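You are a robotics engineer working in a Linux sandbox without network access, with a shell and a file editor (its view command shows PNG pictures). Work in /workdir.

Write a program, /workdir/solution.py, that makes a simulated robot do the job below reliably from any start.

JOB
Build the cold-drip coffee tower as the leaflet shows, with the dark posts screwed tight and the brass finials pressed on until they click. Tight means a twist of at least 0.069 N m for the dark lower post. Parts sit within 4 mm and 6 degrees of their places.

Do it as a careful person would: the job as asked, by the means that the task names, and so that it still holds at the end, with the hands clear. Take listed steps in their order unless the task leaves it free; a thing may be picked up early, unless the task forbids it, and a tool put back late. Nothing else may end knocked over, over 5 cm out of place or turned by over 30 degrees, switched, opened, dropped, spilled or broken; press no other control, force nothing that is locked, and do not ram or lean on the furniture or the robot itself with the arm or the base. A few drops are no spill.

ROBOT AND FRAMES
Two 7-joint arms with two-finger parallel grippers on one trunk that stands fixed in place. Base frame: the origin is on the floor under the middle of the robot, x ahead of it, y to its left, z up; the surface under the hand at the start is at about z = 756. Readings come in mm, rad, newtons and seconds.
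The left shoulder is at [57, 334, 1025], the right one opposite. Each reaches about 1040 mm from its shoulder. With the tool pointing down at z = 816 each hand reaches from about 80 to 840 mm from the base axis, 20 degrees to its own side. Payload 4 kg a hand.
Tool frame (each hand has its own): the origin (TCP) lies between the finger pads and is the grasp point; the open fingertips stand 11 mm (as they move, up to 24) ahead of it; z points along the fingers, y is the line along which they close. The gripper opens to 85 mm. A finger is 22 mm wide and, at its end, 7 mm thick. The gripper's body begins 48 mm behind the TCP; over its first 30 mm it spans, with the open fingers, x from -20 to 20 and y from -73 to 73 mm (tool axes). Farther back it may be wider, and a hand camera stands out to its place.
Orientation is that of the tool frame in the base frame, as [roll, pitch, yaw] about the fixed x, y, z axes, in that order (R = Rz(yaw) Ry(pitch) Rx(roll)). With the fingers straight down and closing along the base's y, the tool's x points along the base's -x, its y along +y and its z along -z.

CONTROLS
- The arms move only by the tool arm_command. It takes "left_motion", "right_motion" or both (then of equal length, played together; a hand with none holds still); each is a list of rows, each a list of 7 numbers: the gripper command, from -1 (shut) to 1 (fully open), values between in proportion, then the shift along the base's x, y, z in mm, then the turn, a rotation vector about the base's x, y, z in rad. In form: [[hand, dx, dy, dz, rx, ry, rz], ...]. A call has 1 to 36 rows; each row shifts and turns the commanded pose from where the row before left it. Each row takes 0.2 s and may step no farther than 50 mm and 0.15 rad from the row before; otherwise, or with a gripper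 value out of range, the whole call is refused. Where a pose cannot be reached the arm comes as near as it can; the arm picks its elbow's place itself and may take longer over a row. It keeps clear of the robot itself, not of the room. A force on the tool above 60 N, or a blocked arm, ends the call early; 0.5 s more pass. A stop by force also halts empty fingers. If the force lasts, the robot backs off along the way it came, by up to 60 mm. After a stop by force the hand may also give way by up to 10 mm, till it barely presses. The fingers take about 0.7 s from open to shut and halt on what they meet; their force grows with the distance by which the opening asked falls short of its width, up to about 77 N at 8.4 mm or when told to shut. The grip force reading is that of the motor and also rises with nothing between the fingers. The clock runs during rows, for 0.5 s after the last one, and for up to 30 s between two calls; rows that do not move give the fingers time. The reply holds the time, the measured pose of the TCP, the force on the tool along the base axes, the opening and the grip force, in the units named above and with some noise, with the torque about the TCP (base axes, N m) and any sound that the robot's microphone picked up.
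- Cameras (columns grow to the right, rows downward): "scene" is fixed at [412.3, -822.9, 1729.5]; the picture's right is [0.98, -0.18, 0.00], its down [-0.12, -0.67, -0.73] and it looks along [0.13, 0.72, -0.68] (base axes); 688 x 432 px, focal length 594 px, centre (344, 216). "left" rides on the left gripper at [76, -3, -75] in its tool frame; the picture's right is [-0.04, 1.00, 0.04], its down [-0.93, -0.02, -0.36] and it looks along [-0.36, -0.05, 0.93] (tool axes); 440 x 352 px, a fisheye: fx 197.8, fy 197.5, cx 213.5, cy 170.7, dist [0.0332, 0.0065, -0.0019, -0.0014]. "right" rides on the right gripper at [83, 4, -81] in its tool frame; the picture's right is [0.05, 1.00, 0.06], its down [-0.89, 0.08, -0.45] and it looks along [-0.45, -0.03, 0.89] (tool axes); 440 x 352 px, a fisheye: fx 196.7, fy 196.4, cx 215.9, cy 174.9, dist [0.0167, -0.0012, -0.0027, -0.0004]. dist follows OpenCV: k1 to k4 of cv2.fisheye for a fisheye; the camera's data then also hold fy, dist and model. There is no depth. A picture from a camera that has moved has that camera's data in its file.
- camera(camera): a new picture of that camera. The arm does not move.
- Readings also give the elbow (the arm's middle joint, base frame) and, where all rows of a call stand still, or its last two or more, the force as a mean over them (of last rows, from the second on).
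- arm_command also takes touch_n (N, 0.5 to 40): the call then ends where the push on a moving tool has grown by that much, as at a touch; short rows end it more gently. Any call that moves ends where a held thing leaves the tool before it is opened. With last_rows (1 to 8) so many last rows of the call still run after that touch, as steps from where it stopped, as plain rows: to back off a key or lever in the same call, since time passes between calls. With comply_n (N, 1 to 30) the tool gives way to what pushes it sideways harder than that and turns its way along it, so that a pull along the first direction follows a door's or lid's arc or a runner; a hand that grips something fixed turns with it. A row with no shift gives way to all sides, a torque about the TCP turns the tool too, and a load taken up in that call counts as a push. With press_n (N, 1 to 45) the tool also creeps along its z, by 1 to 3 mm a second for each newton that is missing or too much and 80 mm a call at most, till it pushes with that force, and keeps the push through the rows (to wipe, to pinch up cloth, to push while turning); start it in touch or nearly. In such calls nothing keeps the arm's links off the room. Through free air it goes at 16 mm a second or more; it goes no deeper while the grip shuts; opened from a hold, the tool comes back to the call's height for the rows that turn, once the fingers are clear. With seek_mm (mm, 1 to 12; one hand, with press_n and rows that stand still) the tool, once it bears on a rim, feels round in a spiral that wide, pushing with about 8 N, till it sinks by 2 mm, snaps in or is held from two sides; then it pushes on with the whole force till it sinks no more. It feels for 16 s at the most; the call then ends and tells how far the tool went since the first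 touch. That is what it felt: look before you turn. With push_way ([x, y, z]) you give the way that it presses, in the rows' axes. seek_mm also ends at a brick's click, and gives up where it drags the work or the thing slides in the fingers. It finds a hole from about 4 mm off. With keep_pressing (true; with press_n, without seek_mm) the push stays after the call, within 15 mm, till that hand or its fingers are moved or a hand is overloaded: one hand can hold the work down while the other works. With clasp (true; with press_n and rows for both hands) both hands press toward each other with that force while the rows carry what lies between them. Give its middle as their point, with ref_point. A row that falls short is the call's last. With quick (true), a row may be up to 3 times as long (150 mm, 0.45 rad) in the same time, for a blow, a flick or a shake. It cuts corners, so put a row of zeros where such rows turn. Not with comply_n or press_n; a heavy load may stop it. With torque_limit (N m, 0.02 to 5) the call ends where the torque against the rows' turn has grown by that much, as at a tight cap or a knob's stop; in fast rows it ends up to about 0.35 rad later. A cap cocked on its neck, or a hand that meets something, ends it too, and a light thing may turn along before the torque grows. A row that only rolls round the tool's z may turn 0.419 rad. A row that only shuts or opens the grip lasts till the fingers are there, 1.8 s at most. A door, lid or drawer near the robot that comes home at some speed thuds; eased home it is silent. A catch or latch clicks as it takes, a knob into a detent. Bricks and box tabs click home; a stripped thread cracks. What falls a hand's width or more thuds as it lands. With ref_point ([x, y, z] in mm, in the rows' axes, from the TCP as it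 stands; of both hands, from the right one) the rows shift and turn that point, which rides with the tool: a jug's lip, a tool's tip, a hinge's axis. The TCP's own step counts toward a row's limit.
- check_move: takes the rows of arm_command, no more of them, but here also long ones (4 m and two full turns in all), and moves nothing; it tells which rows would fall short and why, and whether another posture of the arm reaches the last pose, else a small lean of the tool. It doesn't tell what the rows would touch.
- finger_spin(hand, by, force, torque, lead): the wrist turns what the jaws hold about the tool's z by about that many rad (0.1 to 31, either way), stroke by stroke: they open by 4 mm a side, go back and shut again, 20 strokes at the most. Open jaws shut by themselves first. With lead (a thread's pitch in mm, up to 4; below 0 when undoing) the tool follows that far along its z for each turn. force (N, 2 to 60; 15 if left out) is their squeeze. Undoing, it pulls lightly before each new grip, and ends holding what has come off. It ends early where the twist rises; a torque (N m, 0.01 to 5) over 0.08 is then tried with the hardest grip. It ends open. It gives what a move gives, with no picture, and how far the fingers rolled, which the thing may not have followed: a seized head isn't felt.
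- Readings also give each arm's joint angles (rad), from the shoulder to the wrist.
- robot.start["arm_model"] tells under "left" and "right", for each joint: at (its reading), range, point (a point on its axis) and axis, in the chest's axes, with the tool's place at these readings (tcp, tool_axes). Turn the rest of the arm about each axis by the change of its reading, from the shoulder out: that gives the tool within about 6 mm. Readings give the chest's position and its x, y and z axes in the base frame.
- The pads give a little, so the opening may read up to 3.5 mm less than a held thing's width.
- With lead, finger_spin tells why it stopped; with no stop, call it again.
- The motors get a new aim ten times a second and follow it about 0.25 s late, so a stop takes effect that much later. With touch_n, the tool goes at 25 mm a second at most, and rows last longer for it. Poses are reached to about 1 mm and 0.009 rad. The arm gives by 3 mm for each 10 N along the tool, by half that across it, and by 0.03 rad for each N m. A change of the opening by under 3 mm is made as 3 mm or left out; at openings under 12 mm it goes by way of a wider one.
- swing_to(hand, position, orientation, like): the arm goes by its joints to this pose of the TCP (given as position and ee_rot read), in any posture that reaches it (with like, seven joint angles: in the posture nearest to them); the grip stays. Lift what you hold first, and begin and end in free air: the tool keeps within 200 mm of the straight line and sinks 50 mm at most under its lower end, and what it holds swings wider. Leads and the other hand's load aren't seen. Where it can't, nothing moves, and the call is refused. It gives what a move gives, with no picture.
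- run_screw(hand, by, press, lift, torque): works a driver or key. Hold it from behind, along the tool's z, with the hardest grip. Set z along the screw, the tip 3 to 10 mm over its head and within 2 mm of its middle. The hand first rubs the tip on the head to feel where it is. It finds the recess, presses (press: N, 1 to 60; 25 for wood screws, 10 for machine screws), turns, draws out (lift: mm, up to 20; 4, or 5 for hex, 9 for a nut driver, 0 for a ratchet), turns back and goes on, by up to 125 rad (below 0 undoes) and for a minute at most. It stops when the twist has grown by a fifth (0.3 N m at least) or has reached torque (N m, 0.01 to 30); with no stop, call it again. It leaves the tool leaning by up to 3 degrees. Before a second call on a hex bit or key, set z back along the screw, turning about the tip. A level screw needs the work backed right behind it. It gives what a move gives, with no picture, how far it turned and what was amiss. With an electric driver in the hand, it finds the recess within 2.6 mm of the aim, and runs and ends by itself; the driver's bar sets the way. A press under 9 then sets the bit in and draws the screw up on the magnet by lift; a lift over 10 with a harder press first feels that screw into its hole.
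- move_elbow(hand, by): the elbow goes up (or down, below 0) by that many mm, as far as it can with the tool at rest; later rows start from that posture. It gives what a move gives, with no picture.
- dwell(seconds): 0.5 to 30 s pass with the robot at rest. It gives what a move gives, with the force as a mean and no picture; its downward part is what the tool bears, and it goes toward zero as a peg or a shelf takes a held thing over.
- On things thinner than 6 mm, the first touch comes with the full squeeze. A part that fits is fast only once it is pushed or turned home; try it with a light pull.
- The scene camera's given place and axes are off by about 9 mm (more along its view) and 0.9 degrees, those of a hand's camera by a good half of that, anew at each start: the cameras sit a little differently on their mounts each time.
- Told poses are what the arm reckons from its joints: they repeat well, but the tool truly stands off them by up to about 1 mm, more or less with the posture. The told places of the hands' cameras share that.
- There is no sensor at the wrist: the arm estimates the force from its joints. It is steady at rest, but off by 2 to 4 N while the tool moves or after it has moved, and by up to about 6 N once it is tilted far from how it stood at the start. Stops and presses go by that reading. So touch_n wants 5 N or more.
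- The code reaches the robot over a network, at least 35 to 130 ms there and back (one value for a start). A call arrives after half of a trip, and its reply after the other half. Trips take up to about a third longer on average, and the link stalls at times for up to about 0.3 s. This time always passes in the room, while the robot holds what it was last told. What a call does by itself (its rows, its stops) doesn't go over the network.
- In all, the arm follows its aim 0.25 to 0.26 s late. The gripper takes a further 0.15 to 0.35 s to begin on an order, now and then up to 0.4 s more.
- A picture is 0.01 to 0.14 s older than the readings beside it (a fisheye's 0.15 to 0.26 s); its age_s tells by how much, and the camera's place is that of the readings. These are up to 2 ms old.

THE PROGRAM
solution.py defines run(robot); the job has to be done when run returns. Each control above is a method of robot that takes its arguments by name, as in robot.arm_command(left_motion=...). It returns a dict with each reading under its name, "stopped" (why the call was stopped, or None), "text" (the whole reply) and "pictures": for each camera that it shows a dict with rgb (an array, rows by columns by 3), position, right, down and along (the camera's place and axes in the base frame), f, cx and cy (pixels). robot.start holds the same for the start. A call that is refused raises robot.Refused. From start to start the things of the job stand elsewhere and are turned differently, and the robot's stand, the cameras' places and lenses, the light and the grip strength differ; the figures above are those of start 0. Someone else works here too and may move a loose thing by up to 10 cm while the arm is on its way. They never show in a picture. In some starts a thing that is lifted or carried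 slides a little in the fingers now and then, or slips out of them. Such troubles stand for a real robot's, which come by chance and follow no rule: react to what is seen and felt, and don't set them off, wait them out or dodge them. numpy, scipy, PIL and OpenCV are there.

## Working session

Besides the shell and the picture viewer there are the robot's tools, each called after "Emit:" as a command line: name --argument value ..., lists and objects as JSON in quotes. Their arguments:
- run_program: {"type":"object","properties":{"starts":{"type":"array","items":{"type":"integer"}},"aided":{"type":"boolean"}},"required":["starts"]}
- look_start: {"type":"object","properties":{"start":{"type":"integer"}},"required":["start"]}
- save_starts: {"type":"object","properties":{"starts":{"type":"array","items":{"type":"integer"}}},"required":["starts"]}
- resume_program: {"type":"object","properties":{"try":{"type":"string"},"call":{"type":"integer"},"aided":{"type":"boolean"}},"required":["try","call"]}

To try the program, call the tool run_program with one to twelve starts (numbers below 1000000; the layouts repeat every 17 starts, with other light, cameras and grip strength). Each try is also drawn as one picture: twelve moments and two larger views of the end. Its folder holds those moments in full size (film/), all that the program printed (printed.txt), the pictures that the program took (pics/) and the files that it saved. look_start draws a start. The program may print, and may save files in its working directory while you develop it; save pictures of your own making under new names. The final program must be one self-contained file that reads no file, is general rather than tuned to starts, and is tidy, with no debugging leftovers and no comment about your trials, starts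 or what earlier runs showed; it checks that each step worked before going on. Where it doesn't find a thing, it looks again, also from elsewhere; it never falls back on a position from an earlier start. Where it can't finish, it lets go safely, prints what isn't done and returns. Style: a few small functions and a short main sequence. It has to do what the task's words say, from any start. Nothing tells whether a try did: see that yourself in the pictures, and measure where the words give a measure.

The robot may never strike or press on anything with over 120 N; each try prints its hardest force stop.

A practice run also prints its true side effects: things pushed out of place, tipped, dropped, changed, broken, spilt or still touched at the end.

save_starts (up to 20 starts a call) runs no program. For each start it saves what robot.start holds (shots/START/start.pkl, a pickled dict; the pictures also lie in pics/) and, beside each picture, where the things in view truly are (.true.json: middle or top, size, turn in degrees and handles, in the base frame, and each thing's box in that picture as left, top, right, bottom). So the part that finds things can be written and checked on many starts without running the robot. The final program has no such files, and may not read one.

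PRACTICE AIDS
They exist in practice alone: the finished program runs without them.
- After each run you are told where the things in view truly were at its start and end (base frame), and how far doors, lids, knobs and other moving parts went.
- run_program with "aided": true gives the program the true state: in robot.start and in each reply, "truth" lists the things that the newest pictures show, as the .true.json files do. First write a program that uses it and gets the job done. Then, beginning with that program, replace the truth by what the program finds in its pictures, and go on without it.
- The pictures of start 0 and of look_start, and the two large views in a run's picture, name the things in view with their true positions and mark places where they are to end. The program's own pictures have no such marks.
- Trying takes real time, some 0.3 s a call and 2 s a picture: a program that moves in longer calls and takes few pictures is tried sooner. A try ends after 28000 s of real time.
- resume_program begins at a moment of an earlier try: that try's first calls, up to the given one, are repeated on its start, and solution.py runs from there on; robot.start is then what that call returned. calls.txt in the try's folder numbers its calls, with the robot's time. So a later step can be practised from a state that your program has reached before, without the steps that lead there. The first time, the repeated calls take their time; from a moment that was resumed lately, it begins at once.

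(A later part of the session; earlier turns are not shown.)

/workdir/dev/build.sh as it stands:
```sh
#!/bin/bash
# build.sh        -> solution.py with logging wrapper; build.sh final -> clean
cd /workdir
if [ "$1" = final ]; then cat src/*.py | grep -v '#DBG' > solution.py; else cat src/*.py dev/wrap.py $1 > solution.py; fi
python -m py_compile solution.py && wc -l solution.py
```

```bash
cd /workdir && sed -n 1000,1575p solution.py
```

```text
        places = self.home.at(grid([-60, 150], [-300, -140, 150, 330], [0]))
        for place in places[np.argsort(across(places, point))]:
            if any(map(self.missing, KIT)):
                with suppress(Setback):
                    self.revisit(place, self.nearer_arm(place))

    def search(self, views, centre, half):
        """Searches a rectangle of the table for the parts that are missing: first standing, then in any pose."""
        if not any(map(self.missing, KIT)):
            return
        space = Space(views, [*centre[:2] - half, self.table - 2], [*centre[:2] + half, self.summit[2] + 125])
        for kind in filter(self.missing, KIT):
            self.take_best(space, kind, UP[None], 0.5)
        for kind in filter(self.missing, KIT):
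            z = np.arange(1, np.cos(KIT[kind][1]), -1 / 120)
            axes = heading(2.4 * np.arange(len(z))) * np.sqrt(1 - z * z)[:, None] + np.outer(z, UP)
            self.take_best(space, kind, axes, 0.36)
            self.take_best(space, kind, UP[None], 0.36)

    def take_best(self, space, kind, axes, least):
        """Accepts the best finds of a kind that neither float nor lie within other parts."""
        count, freedom = (8, SLIDING) if len(axes) == 1 else (16, FREE)
        guesses = space.guesses(kind, self.home.scale, self.levels, axes, self.fixed[1:] + self.parts)
        finds = [refine(guess, space.views, self.parts, freedom)
                 for guess in itertools.islice(guesses, count * (self.missing(kind) + 1))]
        for part, score in sorted(finds, key=rating, reverse=True):
            if self.missing(kind) and score > least - 0.1 and self.possible(part):
                part, score = self.settle(part, space.views)
                in_doubt = "post" in kind and self.missing("dark post") and self.missing("pale post")
                if score > least and (not in_doubt or kind_of_post(part, space.views, self.parts) == kind):
                    self.loose.append(part)

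    def possible(self, part, *ignored):
        outer, inner = (min(other.distance(points).min() for other in self.besides(*ignored))
                        for points in (part.surface(), 0.7 * part.surface() + 0.3 * part.middle))
        return (inner > -1 and (outer < 5 or self.table - 4 < part.lowest < self.home.foot[2] + 16)
                and part.axis[2] > np.cos(KIT[part.kind][1]) - 0.1)

    def settle(self, part, views):
        """The best of the ways in which a part seen there may rest, with its rating; leaning counts against it."""
        round_about = heading(np.arctan2(*part.axis[1::-1]) + np.arange(8) * np.pi / 4)
        leaning = [part.axis, -part.axis, *unit(UP + 0.37 * round_about)]
        levels = [level for level in self.levels if abs(level - part.lowest) < 14] or [part.lowest]
        ways = ([UP], SLIDING, 0), (round_about, SLIDING, 0.02), (leaning, FREE, 0.04 + 1.5 / part.bulk)
        finds = [(part, 0)]
        for axes, freedom, penalty in ways:
            for axis, level in itertools.product(axes, levels):
                if not part.upright or axis[2] > 0.5 or part.kind == "finial":
                    seen, score = refine(part.resting(turn(swing(axis)), level), views, self.besides(part), freedom)
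                    finds.append((seen, (score - penalty) * self.possible(seen, part)))
            if part.upright and max(map(rating, finds)) > 0.57:
                break
        return max(finds, key=rating)


def rating(candidate):
    return candidate[1]


def least_turn(R):
    """The smallest turn about the vertical that does to the tower's three corners what R does."""
    return turn(((rotvec(R)[2] + np.pi / 3) % (2 * np.pi / 3) - np.pi / 3) * UP)


def find_base(views):
    """The base, with the kit's size and with its x axis pointing away from the robot."""
    for view in views:
        view.classify(grid(np.arange(450, 720, 15), np.arange(-300, 350, 15), [765]))
    space = Space(views, (250, -450, 740), (850, 450, 820))
    guesses = itertools.islice(space.guesses("base", 1.02, [755, 770], UP[None], []), 6)
    base, score = max((refine(guess, views, [], SIZING) for guess in guesses), key=rating, default=(None, 0))
    if score < 0.45:
        raise Setback("the base was not found")
    return replace(base, R=least_turn(base.R))


# ---------------------------------------------------------------- choosing a grasp

# Where the pads go on a part: the height up to which they bear on it, and the width between them.
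GRIPS = {"dark post": (106, 16.4), "pale post": (108, 16.4), "funnel": (24.8, 50.5), "carafe": (77.2, 43.7),
         "chamber": (80, 54.7), "globe": (89.2, 49.7), "lid": (27.5, 16.4), "filter": (91.3, 12.9),
         "finial": (14.3, 19.4), "shelf": (9.2, 58.5)}
ROLLS = np.radians(np.arange(0, 360, 10))


@dataclass
class Grasp:
    """A way to take a part to a goal; `pick` and `put` are the tool's poses at both."""
    arm: Arm
    width: float
    part: Part
    pick: tuple
    goal: Part
    put: tuple
    cost: float


def opening_for(width):
    return min(width + 13, 85)


@functools.cache
def holds(kind, scale, from_top):
    """Ways to hold a part: their cost, the width, and the tool's pose in the part's frame for each roll round it."""
    found, part, (top, width) = [], Part(kind, np.zeros(3), np.eye(3), scale), np.multiply(GRIPS[kind], scale)
    if kind == "shelf":  # one finger goes into its hole
        ways = grid(range(-12, 25, 12), [9, 12.5, 15.5, 18], [11], [-47.6, 47.6])
    elif from_top:
        ways = grid(range(-30, 46, 15), [7, 9, 10.5, 11.5, 12.5, 13.5, 15.5, 19, 25], [11], [0])
    else:
        ways = grid(range(-90, 91, 15), [8, 12.5, 22], [5, 7.7, 14], [0])
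    for tilt, overlap, inset, aside in ways * [np.pi / 180, scale, scale, scale]:
        Rs = attitude(ROLLS, tilt)
        height = top - overlap + 1 / np.linalg.norm([np.sin(tilt) / 11, np.cos(tilt) / inset], 4)
        positions = height * UP + aside * Rs[:, :, 1] - (fingertip(width) - inset) * Rs[:, :, 2]
        shut, wide = (clearance(hand_spheres(opening, np.array([80, 0, -78])), positions[:1], Rs[:1], [part], -200)[0]
                      for opening in (width, opening_for(width)))
        shallow = 0.55 * max(14 - overlap, 0) + (25 - overlap) / 200 + (14 - inset) / 7 * (not from_top)
        cost = shallow + 0.8 * abs(tilt - 0.05)
        if kind == "shelf":
            from_holes = 1 - np.cos(3 * np.arctan2(aside * Rs[:, 1, 1], aside * Rs[:, 0, 1]))
            found.append((cost + 0.1 * from_holes, width, positions, Rs))
        elif shut > -1 and wide > 1.2:
            found.append((cost + 3 * np.exp((5 - 6 * wide) / 3.5), width, positions, Rs))
    return found


def hand_cost(arm, floor, others, width, positions, Rs, lift=0):
    """How cramped the hand is in each pose, and the arm there and `lift` above; infinite where they can't be."""
    cost, slack = np.full(len(Rs), np.inf), np.minimum(arm.slack(positions, Rs), arm.slack(positions + lift * UP, Rs))
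    shut = hand_spheres(width, arm.lens)
    spheres = np.vstack([hand_spheres(opening_for(width), arm.lens), shut[shut[:, 3] < 4]])
    room = 3 * clearance(spheres, positions, Rs, [], floor) + 1
    able = (slack > 0.03) & (room > 4)
    if able.any():
        poses = positions[able], Rs[able]
        room = np.min([room[able], clearance(spheres, *poses, others, 0), elbow_room(arm, *poses, others) / 2], 0)
        cost[able] = np.where(room > 1.5, 3 * np.exp(-room / 3.5), np.inf) + 1.5 * np.exp(-slack[able] / 0.12)
    return cost


def grasp_options(bench, arm, hold, parts, goals):
    """The best pairs of poses in which an arm can, with one hold, pick one of the parts up and put it at a goal."""
    cost, width, positions, Rs = hold
    poses, costs = {}, {}
    for place in parts + goals:
        poses[place] = place.foot + positions @ place.R.T, place.R @ Rs
        surroundings = bench.surroundings(place, *([place] if place in parts else parts))
        top = max(bench.home.at(143 * UP)[2], bench.summit[2] * (across(place.foot, bench.summit) < 100))
        costs[place] = hand_cost(arm, *surroundings, width, *poses[place], top + 23 - place.lowest)
    for part, goal in itertools.product(parts, goals):
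        tried = sum(1.5 * (poses[part][1][:, :, 1] @ grasp.pick[1][:, 1]) ** 6
                    for grasp in bench.grasps if across(grasp.part.middle, part.middle) < 15)
        total = (costs[part] + cost + tried)[:, None] + costs[goal]
        if part.kind == "shelf":
            total[np.cos(3 * (ROLLS[:, None] - ROLLS)) < 0.99] = np.inf
        best = (total < np.inf) & ((total == total.min(0)) | (total == total.min(1, keepdims=True)))
        for i, j in zip(*np.nonzero(best)):
            yield Grasp(arm, width, part, (poses[part][0][i], poses[part][1][i]),
                        goal, (poses[goal][0][j], poses[goal][1][j]), total[i, j])


def approach_cost(bench, grasp, place, position, R):
    """How much more cramped the hand is on its way down to a pose than it is there."""
    load = np.pad((place.surface() - position) @ R, ((0, 0), (0, 1)))
    top = bench.hover(np.vstack([hand_spheres(85, grasp.arm.lens), load]), position, R, grasp.part)
    way = grasp.arm.path(top, (position, R), step=7)
    costs = hand_cost(grasp.arm, *bench.surroundings(place, grasp.part), grasp.width, *way)
    return costs.max() - costs[-1] if costs.max() < np.inf else np.inf


def plan_grasp(bench, parts, goals, from_top=True):
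    """The best way for one hand to take one of the parts to one of the goals; None if there is none."""
    from_top = from_top and all(part.upright for part in parts)
    ways = holds(parts[0].kind, bench.home.scale, from_top)
    options = [grasp for arm in bench.arms for hold in ways for grasp in grasp_options(bench, arm, hold, parts, goals)]
    best = None
    for grasp in sorted(options, key=lambda option: option.cost)[:800]:
        if best and best.cost < grasp.cost + 0.15:
            break
        grasp.cost += approach_cost(bench, grasp, grasp.part, *grasp.pick)
        grasp.cost += approach_cost(bench, grasp, grasp.goal, *grasp.put)
        if grasp.cost < (best.cost if best else np.inf):
            best = grasp
    return plan_grasp(bench, parts, goals, False) if from_top and not best else best


# ---------------------------------------------------------------- picking and placing

def approach(bench, arm, position, R, width):
    arm.grip = arm.opening = opening_for(width)
    bench.travel(arm, position, R)


def take_hold(arm, position, width, tolerance=3):
    """Comes down on a part from just above it and grips it."""
    if arm.move(position, 4, touch_n=8) and arm.position[2] > position[2] + 2:
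        raise Setback("the fingers met something")
    arm.set_grip(width - 7)
    if not -3 < arm.width - width < tolerance:
        raise Setback("the fingers did not close on it")


def release(bench, arm):
    arm.load = None
    arm.set_grip(arm.opening)
    if arm.holds:
        arm.set_grip(opening_for(arm.width))
    bench.rise(arm)


def pick(bench, grasp):
    """Makes sure from near that the part is still there, grips it and lifts it."""
    arm, part, (position, R) = grasp.arm, grasp.part, grasp.pick
    bench.grasps.append(grasp)
    approach(bench, arm, position + max(part.highest + 30 - position[2], 25) * UP, R, grasp.width)
    (seen,), support = fit([part], [bench.look(arm)], bench.besides(part), NUDGED, 4)
    if support < 0.23 or part.shift_to(seen) > 4:
        raise Setback("it is not where it was")
    position = position + seen.middle - part.middle
    take_hold(arm, position, grasp.width, 3 if bench.on_tower(grasp.goal) else 8)
    bench.loose.remove(part)
    centred = seen.moved(arm.R[:, 1] * ((arm.position - position) @ arm.R[:, 1]))
    arm.load = centred.moved(-arm.position @ arm.R, arm.R.T)
    (image,), _ = fit([centred], [bench.look(arm)], bench.parts, HELD)
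    arm.image = image.moved(-arm.position @ arm.R, arm.R.T)
    bench.rise(arm)


def slide(bench, arm, view):
    """How far the load has slid down between the fingers since they gripped it; notes how a shelf has turned."""
    drops = np.arange(-2, 20)
    guesses = [arm.image.moved(arm.position - drop * UP, arm.R) for drop in drops]
    supports = [rating(fit([guess], [view], bench.parts, HELD, 1)) for guess in guesses]
    drop = drops[np.argmax(supports - (0.02 + drops / 600) * (drops > 2))]
    if arm.load.kind == "shelf":
        image = arm.image.moved(arm.position - drop * UP, arm.R)
        finds = [fit([image.spun(angle)], [view], bench.parts, SLIPPING) for angle in np.linspace(-0.28, 0.28, 9)]
        (seen,), _ = max(finds, key=rating)
        angle = rotvec(image.R.T @ seen.R)[2]
        if abs(angle) > 0.015:
            arm.load, arm.image = arm.load.spun(angle), arm.image.spun(angle)
    return drop if drop > 2 and max(supports) > 0.3 else 0


def aligned(arm, goal, R, height):
    """The tool's pose, turned as little as may be from R, that has the load at some height over its goal."""
    R = goal.R @ turn(-swing(R @ arm.load.axis @ goal.R)) @ goal.R.T @ R
    if goal.kind == "shelf":
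        R = least_turn(goal.R @ (R @ arm.load.R).T) @ R
    return goal.foot - R @ arm.load.foot + height * UP, R


def lower(arm, goal, R, entry, slid, seeks=3):
    """Lowers the load until it bears, feeling for the way in if it bears too soon; tells whether it is home."""
    home, R = aligned(arm, goal, R, 0)
    arm.reach((home + (entry + slid + 5) * UP, R))
    arm.move(home - 8 * UP, 1.5, touch_n=7)
    seated, clicks = home[2] + max(3.5, slid + 2.5), arm.clicks
    for rows, force, options in [(15, 10, {})] + [(3, force, {"seek_mm": 4}) for force in (10, 10, 22)[:seeks]]:
        if arm.holds and arm.position[2] > seated and arm.clicks == clicks:
            arm.push(rows, force, **options)
    if not arm.holds:
        raise Setback("it slipped out of the fingers")
    return arm.clicks > clicks or arm.position[2] <= max(seated, home[2] + min(0.55 * entry, 8))


def insert(bench, grasp, entry):
    """Lines the load up with its place in the tower and lets go once it is home."""
    arm, R, base = grasp.arm, grasp.put[1], bench.built[0]
    bench.travel(arm, *aligned(arm, grasp.goal, R, entry + 20))
    for seeks in (0, 1, 3) if grasp.goal.kind == "shelf" else (3, 3):  # feeling round with a shelf can drag the tower
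        view, load = bench.look(arm), arm.load.moved(arm.position, arm.R)
        (seen, *_), support = fit(bench.built, [view], bench.loose + [load], NUDGED, trust=0.5)
        goal = grasp.goal.moved(seen.foot - base.foot, seen.R @ base.R.T, base.foot)
        if support < 0.22:
            raise Setback("the tower is not where it was")
        if lower(arm, grasp.goal if goal.kind == "shelf" else goal, R, entry, slide(bench, arm, view), seeks):
            bench.built.append(grasp.goal)
            bench.inserted = True
            return release(bench, arm)
        arm.move(np.r_[arm.position[:2], aligned(arm, goal, R, entry + 20)[0][2]], 3)
    raise Setback("it does not go into its place")


def set_down(bench, arm, place, R):
    bench.travel(arm, *aligned(arm, place, R, 32))
    lower(arm, place, R, 12, slide(bench, arm, bench.look(arm)))
    bench.loose.append(place)
    release(bench, arm)


# ---------------------------------------------------------------- fastening

def spin(arm):
    """Spins what is between the fingers; tells whether it began to resist."""
    stopped = arm.call("finger_spin", hand=arm.side, by=31, force=20, torque=0.035, lead=1.5)
    arm.grip = arm.opening
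    arm.unwind()
    return "torque" in stopped


def twist(arm, torque):
    """Turns the hand slowly, bearing down so that the base stays; tells whether the torque was met at once."""
    position, R = arm.aim
    poses = [(position, turn(-angle * UP) @ R) for angle in np.radians(np.arange(-5, 20).clip(0))]
    stopped = arm.follow(poses, press_n=15, torque_limit=torque)
    return bool(re.search("torque|twist", stopped)) and rotvec(R @ arm.R.T)[2] < 0.06


def screw_tight(bench, post):
    """Spins a post down its stud, and tightens it until it has twice stood firm."""
    position, Rs, width = post.at(109 * UP), attitude(ROLLS, 0), 2 * post.radius
    arm = max(bench.arms, key=lambda arm: min(arm.slack(position + 75 * UP, Rs).max(), 0.15))
    approach(bench, arm, position + 30 * UP, Rs[abs(arm.joints(position, Rs)[:, 6]).argmin()], width)
    take_hold(arm, position, width)
    if not any(spin(arm) for _ in range(4)):
        reject(bench, post, "it does not take the thread")
    arm.set_grip(0)
    if 2 not in itertools.accumulate(int(twist(arm, torque)) for torque in (0.14, 0.14, 0.14, 0.12, 0.1, 0.1)):
        raise Setback("it does not get tight")
    release(bench, arm)


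def press(bench, finial):
    """Presses on a finial's ball with the fingertips, ever harder until it clicks."""
    for lean, arm, roll in itertools.product(np.arange(0, 0.5, 0.06), bench.arms, (-np.pi / 2, np.pi / 2)):
        R = arm.leaning(finial.foot, lean, roll)
        position = finial.at(15 * UP) - (fingertip(0) + 8) * R[:, 2]
        if arm.slack(position + 20 * UP, R) > 0:
            break
    arm.grip, arm.opening, unlatched = 0, opening_for(2 * finial.radius), bench.unlatched
    bench.travel(arm, position + 8 * UP, R)
    arm.move(position - 6 * UP, 1.5, touch_n=7)
    for force in (14, 24, 34, 45):
        if bench.unlatched == unlatched:
            arm.push(10, force)
    gone = arm.position[2] < position[2] - 9
    release(bench, arm)
    if gone:
        reject(bench, finial, "a finial has come off")


def press_home(bench, finial):
    """Presses a finial home, and then the earlier ones if one of them has popped."""
    for part in bench.built[::-1]:
        if part.kind == finial.kind and bench.unlatched > 0:
            press(bench, part)
    if bench.unlatched > 0:
        raise Setback("a finial did not click")


# ---------------------------------------------------------------- the job

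@dataclass
class Step:
    kind: str
    seat: str  # the kind of part that it goes on
    height: float  # of its foot over the base's
    entry: float  # how far above that it meets its seat's rim
    proud: float = 0  # how far above that it rests until it is fastened
    fasten: callable = None


STEPS = [
    *[Step("dark post", "stud", 21, 13, 4, screw_tight)] * 3,
    Step("carafe", "base", 20.5, 6),
    Step("funnel", "carafe", 87, 11),
    Step("shelf", "dark post", 127, 37),
    Step("chamber", "shelf", 119, 18),
    Step("filter", "chamber", 123, 77),
    *[Step("pale post", "dark post", 136, 28)] * 3,
    Step("shelf", "pale post", 245, 19),
    *[Step("finial", "pale post", 255.3, 8, 1.2, press_home)] * 3,
    Step("globe", "shelf", 238.5, 17),
    Step("lid", "globe", 320.5, 8),
]


def remaining_steps(bench):
    steps = list(STEPS)
    for part in bench.built:
        if part.kind in KIT:
            steps.remove(next(step for step in steps if step.kind == part.kind))
    return steps


def open_places(bench, step):
    """Where a step's part can go next."""
    base, seats = bench.built[0], np.array([part.foot for part in bench.built if part.kind == step.seat])
    seats = seats[seats[:, 2] > seats[-1, 2] - 10]
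    taken = [part.foot for part in bench.built if part.kind == step.kind and KIT[step.kind][0] == 3]
    return [Part(step.kind, np.r_[seat[:2], base.at((step.height + step.proud) * UP)[2]], base.R, base.scale)
            for seat in (seats if KIT[step.kind][0] == 3 else [seats.mean(0)])
            if all(across(seat, foot) > 20 for foot in taken)]


def free_places(bench, part):
    """Roomy places on the board, near the robot, where a part can stand for a while."""
    spots = bench.home.at(grid(*np.linspace(*BOARD + np.outer([1, -1], [part.radius + 15] * 3), 18)[:, :2].T, [0]))
    room = np.min([other.distance(spots + 10 * UP) for other in bench.fixed[1:] + bench.parts]
                  + [across(spots, riser) - 45 for riser in bench.risers], 0)
    merit = np.minimum(room - part.radius, 70) - across(spots, 400 * X) / 12
    best = [k for k in np.argsort(-merit)[:12:3] if room[k] > part.radius + 25]
    return [Part(part.kind, spot, np.eye(3), part.scale) for spot in spots[best]]


def better_lies(bench, part, places, goals):
    """Ways to lay a part that lies flat in one of the places, from which a hand can take it to one of the goals."""
    lies = [part.moved(place.foot - part.middle).resting(turn(angle * UP) @ part.R, place.foot[2])
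            for place in places for angle in range(6) if abs(part.axis[2]) < 0.2]
    return [lie for lie in lies if plan_grasp(bench, [lie], [goal for goal in goals if goal.kind == part.kind])]


def moving_grasp(bench, part, goals):
    """A grasp that takes a part to a free place: standing if that can be, or else lying better."""
    places = free_places(bench, part)
    grasp = plan_grasp(bench, [part], places)
    if grasp or part.kind != "finial":
        return grasp or plan_grasp(bench, [part], better_lies(bench, part, places[:1], goals + places))
    # A finial is stubby enough to be gripped any way round, as if it stood.
    standing = part.resting(np.eye(3), part.lowest).moved(1.5 * bench.outward(part))
    grasp = plan_grasp(bench.supposing(part, standing), [standing], places)
    if grasp:
        bench.loose[bench.loose.index(part)] = standing
    return grasp


def next_grasp(bench, step, near=None):
    """The grasp that takes a step's part to its place or, failing that, sets something aside to that end.

    What has fallen on the tower is taken first, and then what does not stand upright.
    """
    parts = list(filter(bench.on_tower, bench.loose))[:1] or [part for part in bench.loose if part.kind == step.kind]
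    if not parts:
        raise Setback("it was not found")
    parts = [part for part in parts if not part.upright][:1] or parts
    if near is not None:
        parts = [min(parts, key=lambda part: across(part.middle, near))]
    goals = open_places(bench, step)
    grasp = parts[0].kind == step.kind and plan_grasp(bench, parts, goals)
    for part in sorted(bench.loose, key=lambda part: across(part.middle, parts[0].middle)):
        if not grasp and part.distance(parts[0].surface()).min() < 15 + part.height / 2:
            grasp = moving_grasp(bench, part, goals)
    if not grasp:
        raise Setback("no hand can get at it")
    return grasp


def reject(bench, part, why):
    """Counts a part of the tower as loose again."""
    bench.inserted = part is not bench.built[-1]
    bench.built.remove(part)
    bench.loose.append(part)
    raise Setback(why)


def verify(bench):
    """Looks whether the newest part of the tower sits in its place, and notes how it is centred."""
    views = bench.follow_tower(bench.arms[0])
    part = bench.built[-1]
    (seen,), support = fit([part], views, bench.besides(part), SEATED, 4)
    if support < 0.28 or part.shift_to(seen) > 6:
        reject(bench, part, "it does not sit in its place")
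    bench.built[-1] = part.moved(0.6 * (seen.middle - part.middle) * [1, 1, 0])


def fetch(bench, step):
    """Looks at a step's part from near, picks it up and puts it into the tower."""
    grasp = next_grasp(bench, step)
    if step.kind == "shelf" and grasp.arm is not bench.arms[0]:
        bench.follow_tower(grasp.arm)
    bench.revisit(grasp.part.middle, grasp.arm)
    bench.hunt(grasp.part.middle)
    grasp = next_grasp(bench, step, grasp.part.middle)
    pick(bench, grasp)
    if not bench.on_tower(grasp.goal):
        set_down(bench, grasp.arm, grasp.goal, grasp.put[1])
        raise Setback("no hand can bring it to its place")
    insert(bench, grasp, (step.entry - step.proud) * bench.home.scale)


def add_part(bench, step):
    """Does one step, from where an earlier try at it has got to."""
    if not bench.inserted:
        fetch(bench, step)
    verify(bench)
    if step.fasten:
        part = bench.built[-1]
        step.fasten(bench, part)
        bench.built[-1] = replace(part, foot=np.r_[part.foot[:2], bench.built[0].at(step.height * UP)[2]])
        bench.follow_tower(bench.arms[0])


def shut_off(bench):
    """The parts that the tower would put out of reach before their turn."""
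    future, found = copy.copy(bench), {}
    for index, step in enumerate(STEPS):
        future.loose = [part for part in bench.loose if part.kind in [later.kind for later in STEPS[index:]]]
        for part in future.loose:
            if part.kind == step.kind and part not in found:
                nearer = copy.copy(future)
                nearer.built = [built.moved(10 * bench.outward(part)) for built in future.built]
                grasp = plan_grasp(nearer, [part], open_places(nearer, step))
                found[part] = not grasp or grasp.cost > 6
        future.built = future.built + open_places(future, step)[:1]
    return list(filter(found.get, found))


def set_aside(bench, part):
    """Takes a part to a free place, if a hand can."""
    bench.revisit(part.middle, bench.nearer_arm(part.middle))
    bench.hunt(part.middle)
    parts = [other for other in bench.loose if other.kind == part.kind and across(other.middle, part.middle) < 20]
    grasp = parts and plan_grasp(bench, parts, free_places(bench, part))
    if grasp:
        pick(bench, grasp)
        set_down(bench, grasp.arm, grasp.goal, grasp.put[1])


def let_go(bench):
    """Puts back what the working hand still holds, and takes that hand out from among the things."""
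    arm = bench.arms[0]
    if arm.load and arm.holds:
        bench.rise(arm)
        return set_down(bench, arm, bench.grasps[-1].part, bench.grasps[-1].pick[1])
    if arm.load:
        lost, goal = arm.load.moved(arm.position, arm.R), bench.grasps[-1].goal
        bench.loose.append(goal if across(lost.foot, goal.foot) < 10 else lost)
    release(bench, arm)


def persist(bench, action, subject):
    """Does something; after a setback, looks at things anew and tries again."""
    for attempt in range(8):
        try:
            if attempt:
                spot = np.r_[bench.arms[0].position[:2], bench.home.foot[2]]
                let_go(bench)
                bench.follow_tower(bench.arms[0])
                bench.revisit(spot, bench.arms[0])
                bench.hunt(spot)
            return action(bench, subject)
        except Setback as setback:
            trouble = setback
    raise trouble


def withdraw(bench):
    """Lets go of anything that is still held, at the worst right below the hand, and takes the hands to rest."""
    arm = bench.arms[0]
    with suppress(Setback):
        let_go(bench)
    with suppress(Setback):
        if arm.load:
            arm.move(np.r_[arm.position[:2], bench.table], 3, touch_n=7)
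            release(bench, arm)
        bench.travel(arm, *arm.rest)


def run(robot):
    bench, steps = Bench(robot), list(STEPS)
    try:
        bench.survey()
        for part in shut_off(bench):
            persist(bench, set_aside, part)
        while steps:
            bench.grasps, bench.inserted = [], False
            persist(bench, add_part, steps[0])
            steps = remaining_steps(bench)
        if bench.unlatched > 0:
            print("Not done: a finial has popped loose again.")
    except Setback as setback:
        print(f"Not done: {', '.join(step.kind for step in steps)}. Stopped at the first of these: {setback}.")
    if bench.built:
        withdraw(bench)
```

```bash
cd /workdir && dev/build.sh && wc solution.py
```

```text
1662 solution.py
 1662 10439 82410 solution.py
```

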